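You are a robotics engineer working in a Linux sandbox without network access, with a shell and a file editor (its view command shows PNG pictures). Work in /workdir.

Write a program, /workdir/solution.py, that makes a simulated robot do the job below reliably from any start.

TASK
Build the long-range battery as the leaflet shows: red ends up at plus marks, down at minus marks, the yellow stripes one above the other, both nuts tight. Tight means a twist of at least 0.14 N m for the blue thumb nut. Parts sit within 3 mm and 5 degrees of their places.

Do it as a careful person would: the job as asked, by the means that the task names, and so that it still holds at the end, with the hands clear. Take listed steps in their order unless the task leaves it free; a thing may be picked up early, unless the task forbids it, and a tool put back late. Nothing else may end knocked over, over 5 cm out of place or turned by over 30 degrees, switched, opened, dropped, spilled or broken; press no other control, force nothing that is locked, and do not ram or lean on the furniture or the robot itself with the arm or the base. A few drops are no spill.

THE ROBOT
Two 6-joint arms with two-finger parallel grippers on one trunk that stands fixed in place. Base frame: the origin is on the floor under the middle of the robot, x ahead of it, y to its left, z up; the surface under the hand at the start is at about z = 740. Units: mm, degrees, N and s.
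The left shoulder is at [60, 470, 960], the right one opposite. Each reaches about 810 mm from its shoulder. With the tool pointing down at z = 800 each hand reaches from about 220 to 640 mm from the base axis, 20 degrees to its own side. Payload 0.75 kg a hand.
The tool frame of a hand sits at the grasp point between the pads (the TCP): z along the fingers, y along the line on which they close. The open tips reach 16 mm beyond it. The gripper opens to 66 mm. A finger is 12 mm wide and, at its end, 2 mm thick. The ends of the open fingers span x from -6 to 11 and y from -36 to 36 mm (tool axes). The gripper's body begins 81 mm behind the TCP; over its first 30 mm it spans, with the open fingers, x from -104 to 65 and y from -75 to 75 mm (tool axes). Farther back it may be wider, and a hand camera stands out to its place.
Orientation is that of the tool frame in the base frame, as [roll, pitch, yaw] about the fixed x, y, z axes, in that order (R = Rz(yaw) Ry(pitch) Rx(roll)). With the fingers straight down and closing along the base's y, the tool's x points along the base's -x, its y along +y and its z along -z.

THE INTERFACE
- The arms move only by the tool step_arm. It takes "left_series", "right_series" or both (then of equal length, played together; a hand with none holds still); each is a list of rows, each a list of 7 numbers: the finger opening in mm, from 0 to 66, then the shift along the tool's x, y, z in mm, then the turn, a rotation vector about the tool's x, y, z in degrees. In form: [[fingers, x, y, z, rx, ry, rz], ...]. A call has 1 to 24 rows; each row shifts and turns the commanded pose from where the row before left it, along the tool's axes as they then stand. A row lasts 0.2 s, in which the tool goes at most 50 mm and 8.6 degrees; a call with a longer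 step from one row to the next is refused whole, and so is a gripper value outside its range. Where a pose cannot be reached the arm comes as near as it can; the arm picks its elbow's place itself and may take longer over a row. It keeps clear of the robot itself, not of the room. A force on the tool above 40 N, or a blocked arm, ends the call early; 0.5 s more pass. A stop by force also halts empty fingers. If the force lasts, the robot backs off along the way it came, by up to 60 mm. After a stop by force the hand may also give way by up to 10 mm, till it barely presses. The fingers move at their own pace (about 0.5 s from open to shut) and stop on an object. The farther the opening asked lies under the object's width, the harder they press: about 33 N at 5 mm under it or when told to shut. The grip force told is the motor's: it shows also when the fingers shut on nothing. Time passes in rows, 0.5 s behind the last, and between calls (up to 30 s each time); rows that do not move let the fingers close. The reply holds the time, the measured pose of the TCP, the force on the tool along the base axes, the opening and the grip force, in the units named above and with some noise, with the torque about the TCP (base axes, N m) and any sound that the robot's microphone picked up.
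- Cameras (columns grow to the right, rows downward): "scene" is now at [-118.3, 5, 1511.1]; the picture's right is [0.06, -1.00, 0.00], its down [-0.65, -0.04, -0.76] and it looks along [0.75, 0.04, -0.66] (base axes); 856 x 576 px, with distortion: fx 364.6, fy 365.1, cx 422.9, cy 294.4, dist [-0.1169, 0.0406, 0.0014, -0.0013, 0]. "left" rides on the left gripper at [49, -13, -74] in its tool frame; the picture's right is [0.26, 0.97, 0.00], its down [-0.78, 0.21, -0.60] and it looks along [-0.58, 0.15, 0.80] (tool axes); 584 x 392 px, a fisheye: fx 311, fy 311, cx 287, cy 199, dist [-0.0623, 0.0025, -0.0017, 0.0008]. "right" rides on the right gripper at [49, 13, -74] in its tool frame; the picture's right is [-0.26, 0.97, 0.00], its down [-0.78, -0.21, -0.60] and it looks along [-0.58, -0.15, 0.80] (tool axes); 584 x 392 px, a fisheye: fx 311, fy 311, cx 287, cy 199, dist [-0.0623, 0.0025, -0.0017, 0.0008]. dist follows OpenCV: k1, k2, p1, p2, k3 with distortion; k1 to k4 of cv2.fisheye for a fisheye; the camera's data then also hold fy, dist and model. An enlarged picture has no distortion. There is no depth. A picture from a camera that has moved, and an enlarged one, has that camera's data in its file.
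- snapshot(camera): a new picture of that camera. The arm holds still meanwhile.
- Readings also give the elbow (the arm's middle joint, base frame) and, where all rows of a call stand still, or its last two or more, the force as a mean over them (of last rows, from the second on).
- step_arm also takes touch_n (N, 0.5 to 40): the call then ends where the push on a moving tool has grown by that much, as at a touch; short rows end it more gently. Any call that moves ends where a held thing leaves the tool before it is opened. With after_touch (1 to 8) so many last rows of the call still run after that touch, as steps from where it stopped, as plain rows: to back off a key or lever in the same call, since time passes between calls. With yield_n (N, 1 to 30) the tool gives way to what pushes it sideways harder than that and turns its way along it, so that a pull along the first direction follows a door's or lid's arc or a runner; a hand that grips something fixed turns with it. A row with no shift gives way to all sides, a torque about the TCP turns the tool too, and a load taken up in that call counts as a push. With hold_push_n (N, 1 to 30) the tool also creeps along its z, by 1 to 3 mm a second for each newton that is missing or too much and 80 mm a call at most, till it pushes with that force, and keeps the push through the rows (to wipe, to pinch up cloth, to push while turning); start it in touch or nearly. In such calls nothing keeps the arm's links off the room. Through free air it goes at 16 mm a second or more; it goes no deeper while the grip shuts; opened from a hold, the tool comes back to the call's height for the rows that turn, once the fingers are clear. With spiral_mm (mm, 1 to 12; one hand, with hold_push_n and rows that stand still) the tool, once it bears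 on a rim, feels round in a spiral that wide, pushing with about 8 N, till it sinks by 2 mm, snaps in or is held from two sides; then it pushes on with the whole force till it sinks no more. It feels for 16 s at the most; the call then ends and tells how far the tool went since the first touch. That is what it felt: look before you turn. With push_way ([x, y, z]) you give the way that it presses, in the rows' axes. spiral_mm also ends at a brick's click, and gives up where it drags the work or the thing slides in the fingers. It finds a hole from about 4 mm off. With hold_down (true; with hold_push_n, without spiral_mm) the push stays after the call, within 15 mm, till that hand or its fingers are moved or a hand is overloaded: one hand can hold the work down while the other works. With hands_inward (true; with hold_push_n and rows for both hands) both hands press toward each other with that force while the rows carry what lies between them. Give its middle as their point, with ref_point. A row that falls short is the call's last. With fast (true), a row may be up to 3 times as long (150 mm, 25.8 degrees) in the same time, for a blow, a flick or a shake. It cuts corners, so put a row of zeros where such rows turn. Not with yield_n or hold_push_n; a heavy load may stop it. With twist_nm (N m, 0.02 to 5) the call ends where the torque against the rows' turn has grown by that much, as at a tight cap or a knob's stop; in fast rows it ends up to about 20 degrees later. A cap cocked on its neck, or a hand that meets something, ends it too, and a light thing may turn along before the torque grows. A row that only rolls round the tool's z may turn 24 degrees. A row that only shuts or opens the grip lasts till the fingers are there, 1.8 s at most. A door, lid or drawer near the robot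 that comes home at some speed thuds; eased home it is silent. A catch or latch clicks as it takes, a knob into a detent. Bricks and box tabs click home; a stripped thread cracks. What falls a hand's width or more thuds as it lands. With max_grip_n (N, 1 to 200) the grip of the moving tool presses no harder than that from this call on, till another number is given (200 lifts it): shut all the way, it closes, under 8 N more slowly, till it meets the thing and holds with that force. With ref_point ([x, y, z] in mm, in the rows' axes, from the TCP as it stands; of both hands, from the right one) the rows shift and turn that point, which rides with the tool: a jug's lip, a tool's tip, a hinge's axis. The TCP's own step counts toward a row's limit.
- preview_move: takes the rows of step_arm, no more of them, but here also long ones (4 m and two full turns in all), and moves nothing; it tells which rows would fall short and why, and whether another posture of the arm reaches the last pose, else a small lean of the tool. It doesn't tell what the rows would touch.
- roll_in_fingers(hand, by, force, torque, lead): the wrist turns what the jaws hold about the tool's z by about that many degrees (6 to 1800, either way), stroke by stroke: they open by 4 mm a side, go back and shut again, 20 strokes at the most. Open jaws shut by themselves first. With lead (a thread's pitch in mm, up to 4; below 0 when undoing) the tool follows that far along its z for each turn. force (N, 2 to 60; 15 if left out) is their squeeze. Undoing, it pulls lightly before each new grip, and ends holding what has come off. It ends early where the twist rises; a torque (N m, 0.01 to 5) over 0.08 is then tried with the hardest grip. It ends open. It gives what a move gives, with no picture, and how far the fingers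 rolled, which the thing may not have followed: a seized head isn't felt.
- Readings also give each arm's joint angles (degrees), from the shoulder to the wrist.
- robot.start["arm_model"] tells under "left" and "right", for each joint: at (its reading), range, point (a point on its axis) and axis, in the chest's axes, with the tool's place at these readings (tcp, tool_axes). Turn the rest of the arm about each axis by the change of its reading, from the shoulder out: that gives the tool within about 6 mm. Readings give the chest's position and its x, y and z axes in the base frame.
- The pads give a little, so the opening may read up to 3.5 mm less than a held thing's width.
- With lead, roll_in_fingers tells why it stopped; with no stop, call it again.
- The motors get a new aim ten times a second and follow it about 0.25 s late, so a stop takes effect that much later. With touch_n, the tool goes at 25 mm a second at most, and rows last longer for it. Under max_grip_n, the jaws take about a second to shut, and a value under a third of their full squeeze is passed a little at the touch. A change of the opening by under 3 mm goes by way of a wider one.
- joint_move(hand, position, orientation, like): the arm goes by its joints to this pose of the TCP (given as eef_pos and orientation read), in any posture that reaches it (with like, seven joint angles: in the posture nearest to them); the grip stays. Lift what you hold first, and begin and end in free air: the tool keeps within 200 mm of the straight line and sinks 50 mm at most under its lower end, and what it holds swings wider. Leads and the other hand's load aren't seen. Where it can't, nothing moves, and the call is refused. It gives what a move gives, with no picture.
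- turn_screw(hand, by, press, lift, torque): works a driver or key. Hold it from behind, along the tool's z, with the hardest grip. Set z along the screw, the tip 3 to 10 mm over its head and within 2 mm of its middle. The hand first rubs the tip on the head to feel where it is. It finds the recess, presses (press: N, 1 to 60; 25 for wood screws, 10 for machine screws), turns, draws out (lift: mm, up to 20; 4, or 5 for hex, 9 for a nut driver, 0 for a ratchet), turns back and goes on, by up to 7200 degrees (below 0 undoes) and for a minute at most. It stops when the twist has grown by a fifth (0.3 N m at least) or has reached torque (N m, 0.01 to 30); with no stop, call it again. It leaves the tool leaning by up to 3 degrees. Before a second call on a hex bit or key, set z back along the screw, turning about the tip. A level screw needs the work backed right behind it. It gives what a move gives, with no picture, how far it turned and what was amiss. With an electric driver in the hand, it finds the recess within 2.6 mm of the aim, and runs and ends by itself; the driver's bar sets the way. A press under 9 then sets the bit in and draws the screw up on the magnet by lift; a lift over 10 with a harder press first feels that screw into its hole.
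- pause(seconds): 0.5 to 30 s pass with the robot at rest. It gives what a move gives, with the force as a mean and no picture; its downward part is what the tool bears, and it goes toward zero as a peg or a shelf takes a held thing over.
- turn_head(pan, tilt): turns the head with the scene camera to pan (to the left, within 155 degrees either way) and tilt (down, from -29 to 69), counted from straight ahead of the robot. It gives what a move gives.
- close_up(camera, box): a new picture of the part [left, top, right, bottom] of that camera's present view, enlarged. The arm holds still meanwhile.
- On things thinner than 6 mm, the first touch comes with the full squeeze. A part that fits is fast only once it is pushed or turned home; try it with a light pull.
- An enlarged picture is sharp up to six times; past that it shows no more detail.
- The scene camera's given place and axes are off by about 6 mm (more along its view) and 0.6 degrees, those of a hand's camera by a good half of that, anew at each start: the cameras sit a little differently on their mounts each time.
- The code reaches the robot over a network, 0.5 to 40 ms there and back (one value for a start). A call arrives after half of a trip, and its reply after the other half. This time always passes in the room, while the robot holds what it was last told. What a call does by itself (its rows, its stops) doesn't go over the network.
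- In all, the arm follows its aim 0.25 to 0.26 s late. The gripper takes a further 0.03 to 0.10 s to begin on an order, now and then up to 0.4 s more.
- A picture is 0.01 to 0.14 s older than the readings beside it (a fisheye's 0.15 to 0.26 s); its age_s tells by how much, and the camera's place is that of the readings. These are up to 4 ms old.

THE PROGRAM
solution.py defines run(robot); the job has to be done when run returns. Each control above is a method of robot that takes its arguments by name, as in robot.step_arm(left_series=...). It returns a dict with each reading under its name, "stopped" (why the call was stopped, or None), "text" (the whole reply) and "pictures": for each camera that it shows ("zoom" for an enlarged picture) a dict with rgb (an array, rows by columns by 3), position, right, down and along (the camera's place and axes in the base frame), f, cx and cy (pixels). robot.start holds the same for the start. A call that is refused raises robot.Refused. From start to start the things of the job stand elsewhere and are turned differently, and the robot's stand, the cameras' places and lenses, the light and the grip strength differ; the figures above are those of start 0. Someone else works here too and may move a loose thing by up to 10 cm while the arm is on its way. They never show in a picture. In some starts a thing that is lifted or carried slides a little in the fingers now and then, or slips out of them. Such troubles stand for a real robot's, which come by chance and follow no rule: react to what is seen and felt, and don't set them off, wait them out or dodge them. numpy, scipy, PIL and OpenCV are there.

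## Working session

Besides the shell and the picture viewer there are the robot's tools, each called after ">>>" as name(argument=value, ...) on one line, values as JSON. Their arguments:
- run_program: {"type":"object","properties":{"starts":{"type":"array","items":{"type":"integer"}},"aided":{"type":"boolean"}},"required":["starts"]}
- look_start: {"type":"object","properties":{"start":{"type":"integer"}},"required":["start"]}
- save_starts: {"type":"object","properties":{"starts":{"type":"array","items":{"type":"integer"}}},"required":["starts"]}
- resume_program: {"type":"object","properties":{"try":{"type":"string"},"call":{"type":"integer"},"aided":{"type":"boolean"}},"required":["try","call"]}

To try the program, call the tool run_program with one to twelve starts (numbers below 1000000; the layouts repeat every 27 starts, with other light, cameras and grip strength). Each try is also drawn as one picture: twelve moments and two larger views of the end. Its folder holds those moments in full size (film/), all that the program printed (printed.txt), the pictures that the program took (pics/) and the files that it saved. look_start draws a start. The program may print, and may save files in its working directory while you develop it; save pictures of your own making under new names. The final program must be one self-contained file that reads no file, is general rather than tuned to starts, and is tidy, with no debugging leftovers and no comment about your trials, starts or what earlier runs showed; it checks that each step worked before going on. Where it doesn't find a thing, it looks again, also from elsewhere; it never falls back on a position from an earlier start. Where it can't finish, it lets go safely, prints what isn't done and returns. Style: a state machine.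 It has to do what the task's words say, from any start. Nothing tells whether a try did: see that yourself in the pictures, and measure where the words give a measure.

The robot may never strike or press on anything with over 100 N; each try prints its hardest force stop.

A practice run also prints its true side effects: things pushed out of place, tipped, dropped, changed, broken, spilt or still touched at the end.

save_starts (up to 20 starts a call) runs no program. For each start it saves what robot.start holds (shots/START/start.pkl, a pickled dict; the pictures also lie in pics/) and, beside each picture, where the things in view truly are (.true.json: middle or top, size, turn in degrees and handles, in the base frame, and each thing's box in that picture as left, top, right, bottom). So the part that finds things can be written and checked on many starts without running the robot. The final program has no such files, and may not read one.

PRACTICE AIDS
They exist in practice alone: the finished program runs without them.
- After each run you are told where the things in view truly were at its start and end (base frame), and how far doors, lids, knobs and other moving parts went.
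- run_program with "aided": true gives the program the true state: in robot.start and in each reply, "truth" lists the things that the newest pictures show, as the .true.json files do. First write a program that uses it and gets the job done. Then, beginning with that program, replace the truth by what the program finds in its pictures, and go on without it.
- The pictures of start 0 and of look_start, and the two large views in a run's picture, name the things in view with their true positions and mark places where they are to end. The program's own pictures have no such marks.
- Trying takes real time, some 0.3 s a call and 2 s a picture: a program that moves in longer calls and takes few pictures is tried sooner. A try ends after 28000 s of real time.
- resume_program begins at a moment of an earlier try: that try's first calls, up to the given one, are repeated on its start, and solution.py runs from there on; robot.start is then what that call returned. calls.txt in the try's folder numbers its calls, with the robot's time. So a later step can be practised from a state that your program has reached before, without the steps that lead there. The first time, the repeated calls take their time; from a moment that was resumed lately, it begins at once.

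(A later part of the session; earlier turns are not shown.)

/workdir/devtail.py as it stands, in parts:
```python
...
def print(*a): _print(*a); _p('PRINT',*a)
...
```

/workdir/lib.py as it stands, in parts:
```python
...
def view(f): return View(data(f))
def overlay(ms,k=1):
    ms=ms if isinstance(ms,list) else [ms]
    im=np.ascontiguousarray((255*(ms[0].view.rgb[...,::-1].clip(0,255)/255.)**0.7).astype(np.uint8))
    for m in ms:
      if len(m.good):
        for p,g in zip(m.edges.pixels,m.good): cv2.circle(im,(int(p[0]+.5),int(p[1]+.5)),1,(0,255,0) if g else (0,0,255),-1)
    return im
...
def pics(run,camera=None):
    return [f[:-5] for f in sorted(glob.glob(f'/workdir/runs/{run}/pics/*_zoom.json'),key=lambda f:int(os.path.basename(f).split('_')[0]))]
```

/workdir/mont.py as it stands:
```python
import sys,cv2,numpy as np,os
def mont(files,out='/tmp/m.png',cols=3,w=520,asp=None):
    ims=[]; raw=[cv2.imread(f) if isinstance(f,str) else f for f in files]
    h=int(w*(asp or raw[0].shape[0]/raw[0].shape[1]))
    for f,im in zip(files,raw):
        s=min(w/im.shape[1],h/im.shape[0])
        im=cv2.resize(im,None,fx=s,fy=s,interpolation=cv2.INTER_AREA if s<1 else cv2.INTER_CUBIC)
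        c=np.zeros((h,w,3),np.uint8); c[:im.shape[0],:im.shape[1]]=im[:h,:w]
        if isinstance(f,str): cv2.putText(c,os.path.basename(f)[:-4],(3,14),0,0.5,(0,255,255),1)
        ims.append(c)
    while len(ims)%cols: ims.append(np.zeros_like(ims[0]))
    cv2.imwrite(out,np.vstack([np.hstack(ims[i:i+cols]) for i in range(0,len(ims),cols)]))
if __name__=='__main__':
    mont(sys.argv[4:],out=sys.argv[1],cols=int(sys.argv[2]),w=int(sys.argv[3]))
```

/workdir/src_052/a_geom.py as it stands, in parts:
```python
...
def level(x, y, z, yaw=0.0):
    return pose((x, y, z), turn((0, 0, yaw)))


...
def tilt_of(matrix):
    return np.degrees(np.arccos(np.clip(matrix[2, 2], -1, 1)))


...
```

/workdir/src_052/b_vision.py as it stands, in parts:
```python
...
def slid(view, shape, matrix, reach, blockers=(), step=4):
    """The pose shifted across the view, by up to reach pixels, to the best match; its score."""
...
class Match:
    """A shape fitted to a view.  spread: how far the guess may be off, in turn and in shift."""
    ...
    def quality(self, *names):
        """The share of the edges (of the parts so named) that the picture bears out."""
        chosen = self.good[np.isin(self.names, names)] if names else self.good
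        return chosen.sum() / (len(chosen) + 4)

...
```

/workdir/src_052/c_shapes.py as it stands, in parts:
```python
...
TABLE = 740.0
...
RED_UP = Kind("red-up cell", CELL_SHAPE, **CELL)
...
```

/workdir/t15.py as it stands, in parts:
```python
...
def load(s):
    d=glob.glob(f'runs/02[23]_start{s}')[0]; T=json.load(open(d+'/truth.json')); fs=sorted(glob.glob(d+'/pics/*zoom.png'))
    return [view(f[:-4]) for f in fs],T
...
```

>>> run_program(starts=[27,28,29,30,31,32,33,34,35,36,37,49])

```text
start 27: the program ran to its end; ended at 1379 s after 985 calls; force stops 0; side effects: none; picture: runs/052_start27/film.png
truly, at the start (base frame, mm): cell holder middle [559.0, 0.0, 784.0], turned -148.0 degrees; teal cell middle [456.0, 40.0, 775.0], turned -110.0 degrees; teal cell middle [320.0, -43.0, 780.0], turned -125.0 degrees; teal cell middle [594.0, 200.0, 775.0], turned 113.0 degrees; teal cell middle [369.0, 26.0, 780.0], turned -125.0 degrees; teal cell middle [576.0, 271.0, 775.0], turned -139.0 degrees; teal cell middle [400.0, 206.0, 780.0], turned -61.0 degrees; contact lid middle [563.0, 441.0, 751.0], turned 102.0 degrees; blue thumb nut middle [459.0, -111.0, 747.0], turned 9.0 degrees; blue thumb nut middle [404.0, -144.0, 747.0], turned 75.0 degrees; cell rack middle [379.0, 243.0, 750.0], turned -61.0 degrees; cell rack middle [344.0, -9.0, 750.0], turned -125.0 degrees; leaflet middle [767.0, 148.0, 873.0], turned -93.0 degrees
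truly, at the end (base frame, mm): cell holder middle [296.0, 158.0, 784.0], turned 1.0 degrees; teal cell middle [320.0, 180.0, 779.0], turned -108.0 degrees; teal cell middle [321.0, 137.0, 779.0], turned -57.0 degrees; teal cell middle [296.0, 136.0, 779.0], turned 40.0 degrees; teal cell middle [295.0, 180.0, 779.0], turned -59.0 degrees; teal cell middle [271.0, 179.0, 779.0], turned 164.0 degrees; teal cell middle [272.0, 135.0, 779.0], turned -29.0 degrees; contact lid middle [296.0, 158.0, 825.0], turned 2.0 degrees; blue thumb nut middle [345.0, 168.0, 827.0], turned -151.0 degrees; blue thumb nut middle [247.0, 166.0, 827.0], turned -73.0 degrees; flight stack plate middle [403.0, -698.0, 751.0], turned -87.0 degrees; cell rack middle [379.0, 244.0, 750.0], turned -61.0 degrees; blue motor arm middle [405.0, -781.0, 760.0], turned 4.0 degrees
red-up cell built in
red-up cell built in
red-up cell built in
red-down cell built in
red-down cell built in
red-down cell built in
lid built in
nut built in
nut run down by 2049 degrees
nut built in
nut run down by 2049 degrees
nut tightened with up to 0.23 N m
nut tightened with up to 0.19 N m
the battery is built

start 28: the program ran to its end; ended at 1417 s after 1041 calls; force stops 0; side effects: none; picture: runs/052_start28/film.png
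truly, at the start (base frame, mm): cell holder middle [541.0, 38.0, 784.0], turned 16.0 degrees; teal cell middle [332.0, -186.0, 775.0], turned -66.0 degrees; teal cell middle [371.0, -77.0, 780.0], turned -65.0 degrees; teal cell middle [358.0, 296.0, 775.0], turned -29.0 degrees; teal cell middle [335.0, -1.0, 780.0], turned -65.0 degrees; teal cell middle [590.0, 142.0, 775.0], turned 123.0 degrees; teal cell middle [476.0, 163.0, 780.0], turned -103.0 degrees; contact lid middle [602.0, 494.0, 751.0], turned -89.0 degrees; blue thumb nut middle [630.0, -71.0, 747.0], turned -178.0 degrees; blue thumb nut middle [552.0, -200.0, 747.0], turned -46.0 degrees; cell rack middle [353.0, -39.0, 750.0], turned -65.0 degrees; cell rack middle [485.0, 204.0, 750.0], turned -103.0 degrees
truly, at the end (base frame, mm): cell holder middle [340.0, 159.0, 784.0], turned -36.0 degrees; teal cell middle [327.0, 142.0, 779.0], turned 48.0 degrees; teal cell middle [347.0, 127.0, 779.0], turned -36.0 degrees; teal cell middle [373.0, 162.0, 779.0], turned -67.0 degrees; teal cell middle [353.0, 177.0, 779.0], turned -37.0 degrees; teal cell middle [332.0, 192.0, 779.0], turned 147.0 degrees; teal cell middle [307.0, 156.0, 779.0], turned -111.0 degrees; contact lid middle [339.0, 160.0, 825.0], turned -36.0 degrees; blue thumb nut middle [305.0, 196.0, 827.0], turned -107.0 degrees; blue thumb nut middle [385.0, 138.0, 827.0], turned -161.0 degrees; flight stack plate middle [403.0, -698.0, 751.0], turned -87.0 degrees; blue motor arm middle [405.0, -781.0, 760.0], turned 4.0 degrees; cell rack middle [484.0, 205.0, 750.0], turned -104.0 degrees; red motor arm middle [400.0, -853.0, 760.0], turned 2.0 degrees
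red-up cell built in
red-up cell built in
red-up cell built in
red-down cell built in
red-down cell built in
red-down cell built in
lid built in
nut built in
nut run down by 2049 degrees
fetch: the nut is not where it was
nut built in
nut run down by 2049 degrees
nut tightened with up to 0.24 N m
nut tightened with up to 0.23 N m
the battery is built

start 29: the program ran to its end; ended at 1272 s after 950 calls; force stops 0; side effects: none; picture: runs/052_start29/film.png
truly, at the start (base frame, mm): cell holder middle [557.0, 11.0, 784.0], turned 21.0 degrees; teal cell middle [457.0, -303.0, 775.0], turned 72.0 degrees; teal cell middle [524.0, -216.0, 780.0], turned -59.0 degrees; teal cell middle [709.0, 270.0, 775.0], turned -4.0 degrees; teal cell middle [481.0, -144.0, 780.0], turned -59.0 degrees; teal cell middle [398.0, 24.0, 775.0], turned -122.0 degrees; teal cell middle [471.0, 140.0, 780.0], turned -90.0 degrees; contact lid middle [423.0, 441.0, 751.0], turned -90.0 degrees; blue thumb nut middle [530.0, -80.0, 747.0], turned 113.0 degrees; blue thumb nut middle [602.0, -305.0, 747.0], turned -91.0 degrees; cell rack middle [471.0, 182.0, 750.0], turned -90.0 degrees; cell rack middle [503.0, -180.0, 750.0], turned -59.0 degrees
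truly, at the end (base frame, mm): cell holder middle [279.0, -23.0, 784.0], turned -99.0 degrees; teal cell middle [297.0, -51.0, 779.0], turned 92.0 degrees; teal cell middle [301.0, -26.0, 779.0], turned -9.0 degrees; teal cell middle [258.0, -19.0, 779.0], turned 18.0 degrees; teal cell middle [254.0, -44.0, 779.0], turned -23.0 degrees; teal cell middle [305.0, -2.0, 779.0], turned -147.0 degrees; teal cell middle [262.0, 5.0, 779.0], turned -157.0 degrees; contact lid middle [279.0, -23.0, 825.0], turned -99.0 degrees; blue thumb nut middle [296.0, 24.0, 827.0], turned 138.0 degrees; blue thumb nut middle [281.0, -72.0, 827.0], turned 131.0 degrees; flight stack plate middle [453.0, -748.0, 751.0], turned -87.0 degrees; cell rack middle [471.0, 183.0, 750.0], turned -91.0 degrees; blue motor arm middle [455.0, -831.0, 760.0], turned 4.0 degrees; cell rack middle [501.0, -180.0, 750.0], turned -59.0 degrees
red-up cell built in
red-up cell built in
red-up cell built in
red-down cell built in
red-down cell built in
red-down cell built in
lid built in
nut built in
nut run down by 2049 degrees
nut built in
nut run down by 2049 degrees
nut tightened with up to 0.23 N m
nut tightened with up to 0.23 N m
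the battery is built

start 30: the program ran to its end; ended at 1213 s after 864 calls; force stops 0; side effects: none; picture: runs/052_start30/film.png
truly, at the start (base frame, mm): cell holder middle [548.0, 39.0, 784.0], turned -81.0 degrees; teal cell middle [347.0, -283.0, 775.0], turned -118.0 degrees; teal cell middle [364.0, -126.0, 780.0], turned -112.0 degrees; teal cell middle [399.0, 244.0, 775.0], turned -43.0 degrees; teal cell middle [396.0, -48.0, 780.0], turned -112.0 degrees; teal cell middle [505.0, 154.0, 775.0], turned -152.0 degrees; teal cell middle [521.0, 256.0, 780.0], turned -78.0 degrees; contact lid middle [692.0, 362.0, 751.0], turned -149.0 degrees; blue thumb nut middle [606.0, -155.0, 747.0], turned -146.0 degrees; blue thumb nut middle [471.0, -268.0, 747.0], turned -6.0 degrees; cell rack middle [380.0, -87.0, 750.0], turned -112.0 degrees; cell rack middle [512.0, 297.0, 750.0], turned -78.0 degrees
truly, at the end (base frame, mm): cell holder middle [322.0, 6.0, 784.0], turned -147.0 degrees; teal cell middle [314.0, -26.0, 779.0], turned -128.0 degrees; teal cell middle [290.0, 11.0, 779.0], turned -134.0 degrees; teal cell middle [355.0, 2.0, 779.0], turned -130.0 degrees; teal cell middle [335.0, -12.0, 779.0], turned -133.0 degrees; teal cell middle [310.0, 24.0, 779.0], turned 157.0 degrees; teal cell middle [331.0, 38.0, 779.0], turned 156.0 degrees; contact lid middle [322.0, 6.0, 825.0], turned -147.0 degrees; blue thumb nut middle [368.0, 25.0, 827.0], turned 95.0 degrees; blue thumb nut middle [287.0, -29.0, 827.0], turned -107.0 degrees; flight stack plate middle [403.0, -698.0, 751.0], turned -87.0 degrees; cell rack middle [512.0, 297.0, 750.0], turned -78.0 degrees; blue motor arm middle [405.0, -781.0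, 760.0], turned 4.0 degrees; red motor arm middle [400.0, -853.0, 760.0], turned 2.0 degrees
red-up cell built in
red-up cell built in
red-up cell built in
red-down cell built in
red-down cell built in
red-down cell built in
fetch: the lid is not where it was
lid built in
nut built in
nut run down by 2049 degrees
fetch: the fingers did not get round the nut
nut built in
nut run down by 2049 degrees
nut tightened with up to 0.22 N m
nut tightened with up to 0.18 N m
the battery is built

start 31: the program ran to its end; ended at 1001 s after 627 calls; force stops 0; side effects: none; picture: runs/052_start31/film.png
truly, at the start (base frame, mm): cell holder middle [580.0, 89.0, 784.0], turned -74.0 degrees; teal cell middle [377.0, -204.0, 775.0], turned 84.0 degrees; teal cell middle [432.0, -103.0, 780.0], turned -115.0 degrees; teal cell middle [471.0, 124.0, 775.0], turned -74.0 degrees; teal cell middle [468.0, -27.0, 780.0], turned -115.0 degrees; teal cell middle [452.0, 546.0, 775.0], turned -166.0 degrees; teal cell middle [349.0, 163.0, 780.0], turned -121.0 degrees; contact lid middle [569.0, 357.0, 751.0], turned -129.0 degrees; blue thumb nut middle [619.0, -108.0, 747.0], turned 96.0 degrees; blue thumb nut middle [357.0, -285.0, 747.0], turned 106.0 degrees; cell rack middle [450.0, -65.0, 750.0], turned -115.0 degrees; cell rack middle [371.0, 199.0, 750.0], turned -121.0 degrees
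truly, at the end (base frame, mm): cell holder middle [326.0, 7.0, 784.0], turned -121.0 degrees; teal cell middle [332.0, -26.0, 779.0], turned 81.0 degrees; teal cell middle [432.0, -103.0, 780.0], turned -115.0 degrees; teal cell middle [307.0, 19.0, 779.0], turned -90.0 degrees; teal cell middle [468.0, -27.0, 780.0], turned -115.0 degrees; teal cell middle [452.0, 546.0, 775.0], turned -166.0 degrees; teal cell middle [349.0, 163.0, 780.0], turned -121.0 degrees; contact lid middle [569.0, 357.0, 751.0], turned -129.0 degrees; blue thumb nut middle [619.0, -108.0, 747.0], turned 96.0 degrees; blue thumb nut middle [357.0, -285.0, 747.0], turned 106.0 degrees; flight stack plate middle [403.0, -698.0, 751.0], turned -87.0 degrees; cell rack middle [371.0, 199.0, 750.0], turned -121.0 degrees; blue motor arm middle [405.0, -781.0, 760.0], turned 4.0 degrees; red motor arm middle [400.0, -853.0, 760.0], turned 2.0 degrees
red-up cell built in
red-up cell built in
fetch: the red-up cell is not where it was
search: no red-up cell is to be seen
search: no red-up cell is to be seen
search: no red-up cell is to be seen
search: no red-up cell is to be seen
search: no red-up cell is to be seen
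search: no red-up cell is to be seen
search: no red-up cell is to be seen
search: no red-up cell is to be seen
search: no red-up cell is to be seen
search: no red-up cell is to be seen
search: no red-up cell is to be seen
not done: building a red-up cell in, building a red-down cell in, building a red-down cell in, building a red-down cell in, building a lid in, building a nut in, building a nut in, tightening the nuts

start 32: the program ran to its end; ended at 1522 s after 1185 calls; force stops 0; side effects: none; picture: runs/052_start32/film.png
truly, at the start (base frame, mm): cell holder middle [396.0, 113.0, 784.0], turned 9.0 degrees; teal cell middle [502.0, 45.0, 775.0], turned 144.0 degrees; teal cell middle [435.0, -93.0, 780.0], turned -90.0 degrees; teal cell middle [369.0, 440.0, 775.0], turned 26.0 degrees; teal cell middle [435.0, -9.0, 780.0], turned -90.0 degrees; teal cell middle [587.0, -51.0, 775.0], turned 170.0 degrees; teal cell middle [616.0, 123.0, 780.0], turned -87.0 degrees; contact lid middle [544.0, 457.0, 751.0], turned -78.0 degrees; blue thumb nut middle [402.0, -199.0, 747.0], turned 153.0 degrees; blue thumb nut middle [514.0, -199.0, 747.0], turned 101.0 degrees; cell rack middle [435.0, -51.0, 750.0], turned -90.0 degrees
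truly, at the end (base frame, mm): cell holder middle [297.0, -54.0, 784.0], turned -138.0 degrees; teal cell middle [293.0, -87.0, 779.0], turned 52.0 degrees; teal cell middle [312.0, -70.0, 779.0], turned -93.0 degrees; teal cell middle [330.0, -53.0, 779.0], turned -67.0 degrees; teal cell middle [301.0, -21.0, 779.0], turned -108.0 degrees; teal cell middle [282.0, -37.0, 779.0], turned 31.0 degrees; teal cell middle [264.0, -54.0, 779.0], turned 162.0 degrees; contact lid middle [297.0, -54.0, 825.0], turned -138.0 degrees; blue thumb nut middle [266.0, -93.0, 827.0], turned -101.0 degrees; blue thumb nut middle [340.0, -28.0, 827.0], turned 167.0 degrees; flight stack plate middle [403.0, -698.0, 751.0], turned -87.0 degrees; blue motor arm middle [405.0, -781.0, 760.0], turned 4.0 degrees; red motor arm middle [400.0, -853.0, 760.0], turned 2.0 degrees
red-up cell built in
red-up cell built in
red-up cell built in
red-down cell built in
red-down cell built in
red-down cell built in
insert: the lid does not go in
lid built in
nut built in
nut run down by 2049 degrees
nut built in
nut run down by 2049 degrees
tighten: the nut has left the fingers
nut tightened with up to 0.15 N m
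nut tightened with up to 0.23 N m
the battery is built

start 33: the program ran to its end; ended at 1086 s after 784 calls; force stops 0; side effects: none; picture: runs/052_start33/film.png
truly, at the start (base frame, mm): cell holder middle [520.0, 78.0, 784.0], turned 178.0 degrees; teal cell middle [359.0, 95.0, 775.0], turned 127.0 degrees; teal cell middle [439.0, -115.0, 780.0], turned -54.0 degrees; teal cell middle [445.0, 155.0, 775.0], turned -176.0 degrees; teal cell middle [389.0, -47.0, 780.0], turned -54.0 degrees; teal cell middle [435.0, 361.0, 775.0], turned 20.0 degrees; teal cell middle [517.0, 217.0, 780.0], turned -92.0 degrees; contact lid middle [517.0, 482.0, 751.0], turned -5.0 degrees; blue thumb nut middle [528.0, -185.0, 747.0], turned 155.0 degrees; blue thumb nut middle [479.0, -307.0, 747.0], turned 35.0 degrees; cell rack middle [414.0, -81.0, 750.0], turned -54.0 degrees; cell rack middle [518.0, 259.0, 750.0], turned -92.0 degrees
truly, at the end (base frame, mm): cell holder middle [285.0, -46.0, 784.0], turned 75.0 degrees; teal cell middle [257.0, -64.0, 779.0], turned 95.0 degrees; teal cell middle [300.0, -76.0, 779.0], turned -29.0 degrees; teal cell middle [270.0, -17.0, 779.0], turned 111.0 degrees; teal cell middle [312.0, -27.0, 779.0], turned -29.0 degrees; teal cell middle [306.0, -52.0, 779.0], turned -40.0 degrees; teal cell middle [264.0, -41.0, 779.0], turned -163.0 degrees; contact lid middle [284.0, -46.0, 825.0], turned 75.0 degrees; blue thumb nut middle [289.0, 4.0, 827.0], turned -5.0 degrees; blue thumb nut middle [263.0, -91.0, 827.0], turned -174.0 degrees; flight stack plate middle [403.0, -698.0, 751.0], turned -87.0 degrees; blue motor arm middle [405.0, -781.0, 760.0], turned 4.0 degrees; cell rack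 middle [517.0, 259.0, 750.0], turned -92.0 degrees; red motor arm middle [400.0, -853.0, 760.0], turned 2.0 degrees
red-up cell built in
red-up cell built in
red-up cell built in
red-down cell built in
red-down cell built in
red-down cell built in
lid built in
nut built in
nut run down by 2049 degrees
nut built in
nut run down by 2049 degrees
nut tightened with up to 0.22 N m
nut tightened with up to 0.26 N m
the battery is built

start 34: the program ran to its end; ended at 1126 s after 808 calls; force stops 0; side effects: none; picture: runs/052_start34/film.png
truly, at the start (base frame, mm): cell holder middle [292.0, 150.0, 784.0], turned -104.0 degrees; teal cell middle [396.0, 73.0, 775.0], turned -20.0 degrees; teal cell middle [484.0, -142.0, 780.0], turned -74.0 degrees; teal cell middle [466.0, 266.0, 775.0], turned 78.0 degrees; teal cell middle [461.0, -61.0, 780.0], turned -74.0 degrees; teal cell middle [562.0, -31.0, 775.0], turned 22.0 degrees; teal cell middle [389.0, 180.0, 780.0], turned -99.0 degrees; contact lid middle [516.0, 389.0, 751.0], turned 13.0 degrees; blue thumb nut middle [587.0, -301.0, 747.0], turned -60.0 degrees; blue thumb nut middle [401.0, -278.0, 747.0], turned 20.0 degrees; cell rack middle [395.0, 222.0, 750.0], turned -99.0 degrees; cell rack middle [473.0, -102.0, 750.0], turned -74.0 degrees
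truly, at the end (base frame, mm): cell holder middle [291.0, -45.0, 784.0], turned 65.0 degrees; teal cell middle [281.0, -14.0, 779.0], turned -105.0 degrees; teal cell middle [301.0, -77.0, 779.0], turned -39.0 degrees; teal cell middle [311.0, -55.0, 779.0], turned 22.0 degrees; teal cell middle [261.0, -59.0, 779.0], turned -123.0 degrees; teal cell middle [271.0, -37.0, 779.0], turned -175.0 degrees; contact lid middle [291.0, -45.0, 825.0], turned 66.0 degrees; blue thumb nut middle [262.0, -86.0, 827.0], turned -10.0 degrees; blue thumb nut middle [303.0, 3.0, 827.0], turned -173.0 degrees; flight stack plate middle [403.0, -698.0, 751.0], turned -87.0 degrees; cell rack middle [395.0, 222.0, 750.0], turned -99.0 degrees; blue motor arm middle [405.0, -781.0, 760.0], turned 4.0 degrees; red motor arm middle [400.0, -853.0, 760.0], turned 2.0 degrees
red-up cell built in
red-up cell built in
red-up cell built in
red-down cell built in
red-down cell built in
red-down cell built in
fetch: the lid is not where it was
lid built in
nut built in
nut run down by 2049 degrees
nut built in
nut run down by 2049 degrees
nut tightened with up to 0.23 N m
nut tightened with up to 0.22 N m
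the battery is built

start 35: the program ran to its end; ended at 1208 s after 900 calls; force stops 0; side effects: none; picture: runs/052_start35/film.png
truly, at the start (base frame, mm): cell holder middle [616.0, 139.0, 784.0], turned 130.0 degrees; teal cell middle [539.0, -209.0, 775.0], turned -26.0 degrees; teal cell middle [424.0, -90.0, 780.0], turned -72.0 degrees; teal cell middle [556.0, 4.0, 775.0], turned 98.0 degrees; teal cell middle [397.0, -11.0, 780.0], turned -72.0 degrees; teal cell middle [270.0, 340.0, 775.0], turned 42.0 degrees; teal cell middle [447.0, 138.0, 780.0], turned -106.0 degrees; contact lid middle [331.0, 495.0, 751.0], turned 175.0 degrees; blue thumb nut middle [676.0, -189.0, 747.0], turned -64.0 degrees; blue thumb nut middle [451.0, -336.0, 747.0], turned 22.0 degrees; cell rack middle [411.0, -51.0, 750.0], turned -72.0 degrees; cell rack middle [458.0, 178.0, 750.0], turned -106.0 degrees
truly, at the end (base frame, mm): cell holder middle [297.0, -66.0, 784.0], turned 50.0 degrees; teal cell middle [264.0, -71.0, 779.0], turned 10.0 degrees; teal cell middle [298.0, -99.0, 779.0], turned -73.0 degrees; teal cell middle [314.0, -80.0, 779.0], turned -16.0 degrees; teal cell middle [330.0, -61.0, 779.0], turned -84.0 degrees; teal cell middle [295.0, -33.0, 779.0], turned -72.0 degrees; teal cell middle [280.0, -52.0, 779.0], turned 155.0 degrees; contact lid middle [297.0, -66.0, 825.0], turned 50.0 degrees; blue thumb nut middle [321.0, -23.0, 826.0], turned -68.0 degrees; blue thumb nut middle [258.0, -98.0, 827.0], turned -50.0 degrees; flight stack plate middle [403.0, -698.0, 751.0], turned -87.0 degrees; blue motor arm middle [405.0, -781.0, 760.0], turned 4.0 degrees; cell rack middle [458.0, 178.0, 750.0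], turned -106.0 degrees; red motor arm middle [400.0, -853.0, 760.0], turned 2.0 degrees
red-up cell built in
red-up cell built in
red-up cell built in
red-down cell built in
red-down cell built in
red-down cell built in
lid built in
nut built in
nut run down by 2049 degrees
nut built in
nut run down by 2049 degrees
tighten: the holder is not where it was
nut tightened with up to 0.25 N m
nut tightened with up to 0.19 N m
the battery is built

start 36: the program ran to its end; ended at 1201 s after 882 calls; force stops 0; side effects: none; picture: runs/052_start36/film.png
truly, at the start (base frame, mm): cell holder middle [529.0, 40.0, 784.0], turned 77.0 degrees; teal cell middle [583.0, -158.0, 775.0], turned -162.0 degrees; teal cell middle [380.0, -129.0, 780.0], turned -103.0 degrees; teal cell middle [592.0, 249.0, 775.0], turned -26.0 degrees; teal cell middle [400.0, -48.0, 780.0], turned -103.0 degrees; teal cell middle [555.0, 139.0, 775.0], turned -180.0 degrees; teal cell middle [422.0, 114.0, 780.0], turned -82.0 degrees; contact lid middle [450.0, 328.0, 751.0], turned 130.0 degrees; blue thumb nut middle [560.0, -235.0, 747.0], turned -142.0 degrees; blue thumb nut middle [466.0, -199.0, 747.0], turned -136.0 degrees; cell rack middle [416.0, 155.0, 750.0], turned -82.0 degrees; cell rack middle [390.0, -88.0, 750.0], turned -103.0 degrees; leaflet middle [729.0, 52.0, 873.0], turned -90.0 degrees
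truly, at the end (base frame, mm): cell holder middle [275.0, -16.0, 784.0], turned 76.0 degrees; teal cell middle [260.0, 14.0, 779.0], turned -129.0 degrees; teal cell middle [291.0, -45.0, 779.0], turned -71.0 degrees; teal cell middle [248.0, -34.0, 779.0], turned -100.0 degrees; teal cell middle [302.0, 3.0, 779.0], turned -73.0 degrees; teal cell middle [297.0, -21.0, 779.0], turned 106.0 degrees; teal cell middle [254.0, -11.0, 779.0], turned -134.0 degrees; contact lid middle [275.0, -16.0, 825.0], turned 76.0 degrees; blue thumb nut middle [279.0, 34.0, 827.0], turned 51.0 degrees; blue thumb nut middle [255.0, -61.0, 827.0], turned 21.0 degrees; flight stack plate middle [403.0, -698.0, 751.0], turned -87.0 degrees; blue motor arm middle [405.0, -781.0, 760.0], turned 4.0 degrees; cell rack middle [415.0, 156.0, 750.0], turned -83.0 degrees; red motor arm middle [400.0, -853.0, 760.0], turned 2.0 degrees
red-up cell built in
red-up cell built in
calibrate: the holder is not where it was
red-up cell built in
red-down cell built in
red-down cell built in
red-down cell built in
lid built in
nut built in
nut run down by 2049 degrees
nut built in
nut run down by 2049 degrees
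tighten: the holder is not where it was
nut tightened with up to 0.22 N m
nut tightened with up to 0.27 N m
the battery is built

start 37: the program ran to its end; ended at 1163 s after 896 calls; force stops 0; side effects: none; picture: runs/052_start37/film.png
truly, at the start (base frame, mm): cell holder middle [410.0, 8.0, 784.0], turned -38.0 degrees; teal cell middle [427.0, -168.0, 775.0], turned 147.0 degrees; teal cell middle [564.0, -122.0, 780.0], turned -103.0 degrees; teal cell middle [336.0, 188.0, 775.0], turned 174.0 degrees; teal cell middle [582.0, -40.0, 780.0], turned -103.0 degrees; teal cell middle [418.0, 110.0, 775.0], turned -140.0 degrees; teal cell middle [548.0, 137.0, 780.0], turned -93.0 degrees; contact lid middle [568.0, 395.0, 751.0], turned -133.0 degrees; blue thumb nut middle [513.0, -189.0, 747.0], turned -169.0 degrees; blue thumb nut middle [394.0, -298.0, 747.0], turned 96.0 degrees; cell rack middle [573.0, -81.0, 750.0], turned -103.0 degrees; cell rack middle [550.0, 179.0, 750.0], turned -93.0 degrees
truly, at the end (base frame, mm): cell holder middle [333.0, -27.0, 784.0], turned -24.0 degrees; teal cell middle [319.0, 3.0, 779.0], turned 90.0 degrees; teal cell middle [300.0, -37.0, 779.0], turned 6.0 degrees; teal cell middle [364.0, -17.0, 779.0], turned -165.0 degrees; teal cell middle [342.0, -7.0, 779.0], turned -70.0 degrees; contact lid middle [333.0, -27.0, 825.0], turned -24.0 degrees; blue thumb nut middle [381.0, -39.0, 827.0], turned -109.0 degrees; blue thumb nut middle [292.0, 1.0, 827.0], turned -82.0 degrees; flight stack plate middle [403.0, -698.0, 751.0], turned -87.0 degrees; blue motor arm middle [405.0, -781.0, 760.0], turned 4.0 degrees; red motor arm middle [400.0, -853.0, 760.0], turned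 2.0 degrees
red-up cell built in
red-up cell built in
red-up cell built in
red-down cell built in
red-down cell built in
red-down cell built in
lid built in
nut built in
nut run down by 2049 degrees
nut built in
nut run down by 2049 degrees
nut tightened with up to 0.26 N m
nut tightened with up to 0.22 N m
the battery is built

start 49: the program ran to its end; ended at 1120 s after 780 calls; force stops 0; side effects: none; picture: runs/052_start49/film.png
truly, at the start (base frame, mm): cell holder middle [540.0, 52.0, 784.0], turned 160.0 degrees; teal cell middle [584.0, -39.0, 775.0], turned -119.0 degrees; teal cell middle [458.0, -144.0, 780.0], turned -82.0 degrees; teal cell middle [498.0, 268.0, 775.0], turned -114.0 degrees; teal cell middle [447.0, -61.0, 780.0], turned -82.0 degrees; teal cell middle [604.0, 181.0, 775.0], turned -43.0 degrees; teal cell middle [361.0, 195.0, 780.0], turned -94.0 degrees; contact lid middle [476.0, 454.0, 751.0], turned -58.0 degrees; blue thumb nut middle [629.0, -318.0, 747.0], turned 94.0 degrees; blue thumb nut middle [558.0, -312.0, 747.0], turned 110.0 degrees; cell rack middle [363.0, 237.0, 750.0], turned -94.0 degrees; cell rack middle [453.0, -103.0, 750.0], turned -82.0 degrees
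truly, at the end (base frame, mm): cell holder middle [291.0, -46.0, 784.0], turned 75.0 degrees; teal cell middle [312.0, -52.0, 779.0], turned -33.0 degrees; teal cell middle [306.0, -75.0, 779.0], turned -45.0 degrees; teal cell middle [277.0, -16.0, 779.0], turned 155.0 degrees; teal cell middle [264.0, -64.0, 779.0], turned -89.0 degrees; teal cell middle [270.0, -40.0, 779.0], turned -164.0 degrees; contact lid middle [291.0, -46.0, 825.0], turned 75.0 degrees; blue thumb nut middle [269.0, -90.0, 827.0], turned 88.0 degrees; blue thumb nut middle [295.0, 4.0, 827.0], turned 45.0 degrees; flight stack plate middle [403.0, -698.0, 751.0], turned -87.0 degrees; cell rack middle [362.0, 238.0, 750.0], turned -94.0 degrees; blue motor arm middle [405.0, -781.0, 760.0], turned 4.0 degrees; red motor arm middle [400.0, -853.0, 760.0], turned 2.0 degrees
red-up cell built in
red-up cell built in
red-up cell built in
red-down cell built in
red-down cell built in
red-down cell built in
lid built in
fetch: the nut is not where it was
nut built in
nut run down by 2049 degrees
nut built in
nut run down by 2049 degrees
nut tightened with up to 0.23 N m
nut tightened with up to 0.26 N m
the battery is built
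```

```bash
cd /workdir; grep -n "" runs/052_start31/calls.txt | sed -n 150,215p | cut -c1-150; ls runs/052_start31/pics | grep png | sed -n 30,70p | tr '\n' ' '
```

```text
150:150 231.6 s step_arm
151:151 232.7 s step_arm
152:152 233.8 s step_arm
153:153 234.9 s step_arm
154:154 236.0 s step_arm
155:155 237.2 s step_arm
156:156 238.4 s step_arm
157:157 239.5 s step_arm
158:158 240.6 s step_arm
159:159 241.6 s pause
160:160 241.6 s close_up
161:161 242.8 s step_arm
162:162 244.1 s step_arm
163:163 245.7 s step_arm
164:164 246.6 s step_arm
165:165 247.6 s pause
166:166 247.6 s close_up
167:167 249.0 s step_arm
168:168 250.0 s pause
169:169 250.0 s close_up
170:170 251.2 s step_arm
171:171 252.2 s pause
172:172 252.2 s close_up
173:173 253.4 s step_arm
174:174 254.4 s pause
175:175 254.4 s close_up
176:176 255.7 s step_arm
177:177 256.8 s step_arm
178:178 257.9 s step_arm
179:179 259.4 s step_arm
180:180 260.9 s step_arm
181:181 261.9 s step_arm
182:182 263.2 s step_arm
183:183 264.9 s step_arm
184:184 265.9 s pause
185:185 265.9 s close_up
186:186 267.7 s step_arm
187:187 272.2 s step_arm
188:188 273.0 s joint_move
189:189 273.0 s close_up
190:190 273.0 s close_up
191:191 276.8 s step_arm
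192:192 277.6 s joint_move
193:193 278.6 s pause
194:194 278.6 s close_up
195:195 279.8 s step_arm
196:196 281.1 s step_arm
197:197 283.2 s step_arm
198:198 283.9 s joint_move
199:199 283.9 s close_up
200:200 284.0 s close_up
201:201 287.6 s joint_move
202:202 288.6 s pause
203:203 288.6 s close_up
204:204 289.6 s step_arm
205:205 292.7 s step_arm
206:206 293.4 s joint_move
207:207 297.0 s joint_move
208:208 298.0 s pause
209:209 298.0 s close_up
210:210 298.9 s step_arm
211:211 300.8 s step_arm
212:212 301.6 s joint_move
213:213 306.8 s joint_move
214:214 307.8 s pause
215:215 307.8 s close_up
142_zoom.png 143_zoom.png 148_zoom.png 151_zoom.png 160_zoom.png 162_zoom.png 165_zoom.png 170_zoom.png 185_zoom.png 191_zoom.png 194_zoom.png 198_zoom.png 201_zoom.png 212_zoom.png 216_zoom.png 217_zoom.png 221_zoom.png 227_zoom.png 228_zoom.png 231_zoom.png 238_zoom.png 244_zoom.png 251_zoom.png 258_zoom.png 264_zoom.png 270_zoom.png 271_zoom.png 274_zoom.png 280_zoom.png 287_zoom.png 293_zoom.png 300_zoom.png 306_zoom.png 311_zoom.png 312_zoom.png 316_zoom.png 322_zoom.png 328_zoom.png 335_zoom.png 341_zoom.png 348_zoom.png 
```

View /workdir/runs/052_start31/film.png

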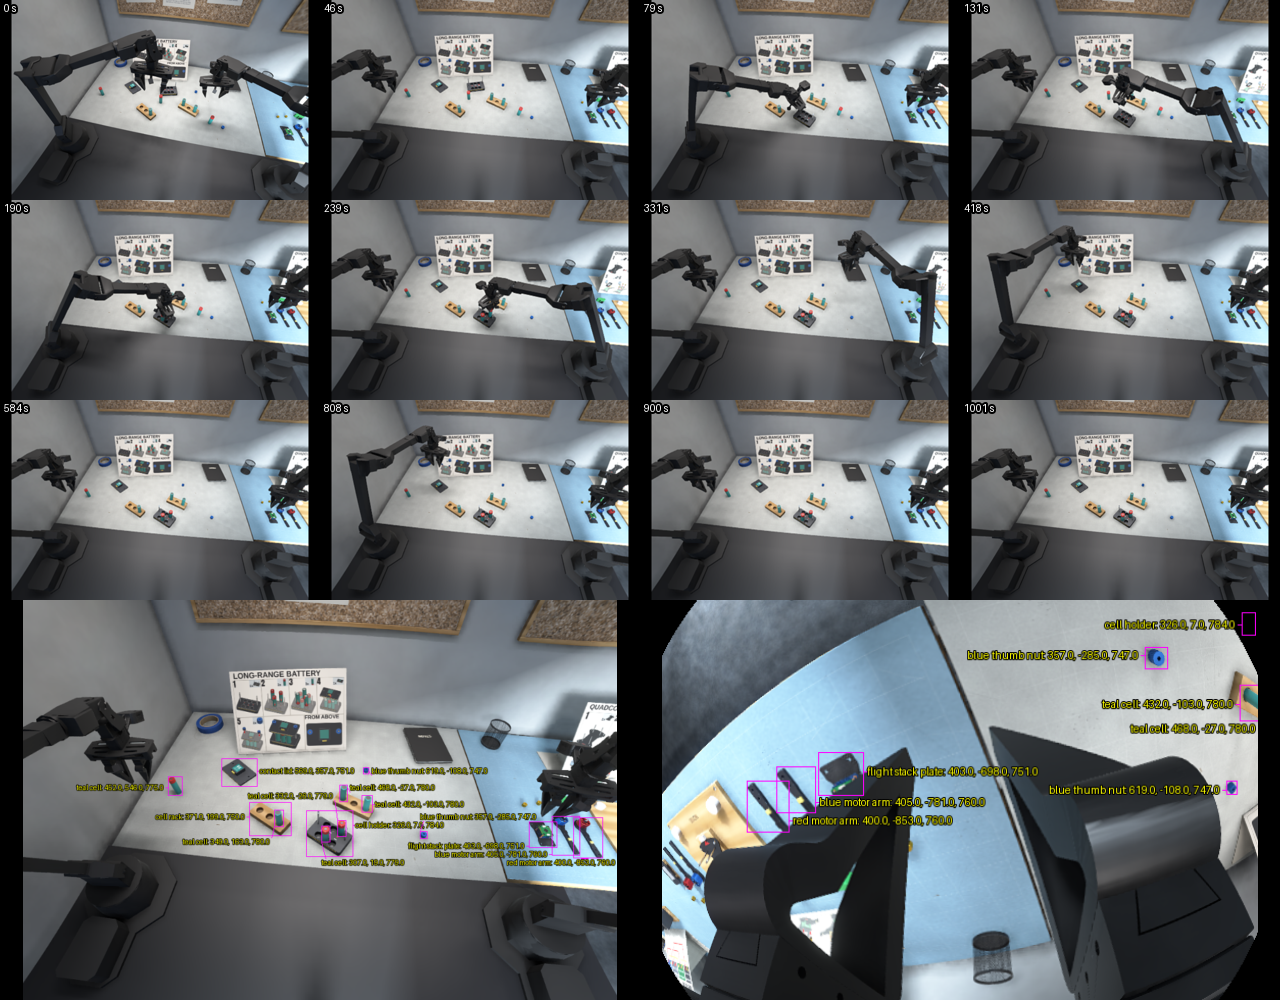

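```bash
cd /workdir; cat > t38.py <<'E'
from lib import *
run=sys.argv[1]; a,b=int(sys.argv[2]),int(sys.argv[3])
calls=[l.split() for l in open(f'runs/{run}/calls.txt') if 'close_up' in l]
for c,p in zip(calls,pics(run)):
    if a<=int(c[0])<=b:
        d=json.load(open(p+'.json')); print(c[0],c[1],os.path.basename(p),np.round(d['position']),np.round(d['along'],2))
E
python3 t38.py 052_start31 185 245
```

```text
185 265.9 212_zoom [294. -50. 938.] [ 0.47  0.3  -0.83]
189 273.0 216_zoom [-129.    8. 1495.] [ 0.61  0.06 -0.79]
190 273.0 217_zoom [-129.    8. 1495.] [ 0.61  0.06 -0.79]
194 278.6 221_zoom [423. 533. 984.] [ 0.47  0.34 -0.82]
199 283.9 227_zoom [-129.    8. 1495.] [ 0.61  0.06 -0.79]
200 284.0 228_zoom [-129.    8. 1495.] [ 0.61  0.06 -0.79]
203 288.6 231_zoom [ 476.  310. 1057.] [ 0.58  0.04 -0.81]
209 298.0 238_zoom [ 278.  324. 1056.] [ 0.57 -0.08 -0.82]
215 307.8 244_zoom [ 437.  111. 1039.] [ 0.56 -0.19 -0.81]
221 320.0 251_zoom [ 288.   85. 1056.] [ 0.48 -0.33 -0.82]
227 331.2 258_zoom [ 475. -231. 1063.] [ 0.55  0.2  -0.81]
233 341.7 264_zoom [ 275. -239. 1059.] [ 0.5   0.32 -0.81]
238 349.4 270_zoom [-129.    8. 1495.] [ 0.61  0.06 -0.79]
239 349.4 271_zoom [-129.    8. 1495.] [ 0.61  0.06 -0.79]
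242 354.0 274_zoom [ 476.  310. 1055.] [ 0.58  0.04 -0.81]
```

```bash
cd /workdir; cat > t39.py <<'E'
from lib import *
v=view('runs/052_start31/pics/221_zoom')
cam=v.frame
# guess: along the ray through the cell as the picture shows it
ms=[]
for dz in (0,):
    g=inv(cam)@level(452,546,TABLE)
    g=slid(v,RED_UP.shape,g,170)[0]
    for spread in ((1,1,.1,8,8,2),(1,1,.1,8,8,6),(3,3,.1,8,8,6),(4,4,.1,8,8,8)):
        m=Match(v,RED_UP.shape,g,spread,24 if spread[0]>2 else 12); print(spread,m.quality(),len(m.good),(cam@m.pose)[:3,3],tilt_of(cam@m.pose)); ms.append(m)
for i,m in enumerate(ms): cv2.imwrite(f'/tmp/a{i}.jpg',overlay(m))
E
python3 t39.py; P=runs/052_start31/pics; python3 mont.py /tmp/m.png 3 480 /tmp/a0.jpg /tmp/a3.jpg $P/216_zoom.png $P/231_zoom.png $P/238_zoom.png $P/244_zoom.png
```

```text
(1, 1, 0.1, 8, 8, 2) 0.6052631578947368 148 [450.15 549.9  744.75] 0.7377607445164374
(1, 1, 0.1, 8, 8, 6) 0.6862745098039216 149 [449.41 550.26 745.45] 1.3572066844015942
(3, 3, 0.1, 8, 8, 6) 0.8525641025641025 152 [448.18 550.82 745.18] 2.5136797519539233
(4, 4, 0.1, 8, 8, 8) 0.8461538461538461 152 [448.18 550.82 745.18] 2.5164168864351826
```

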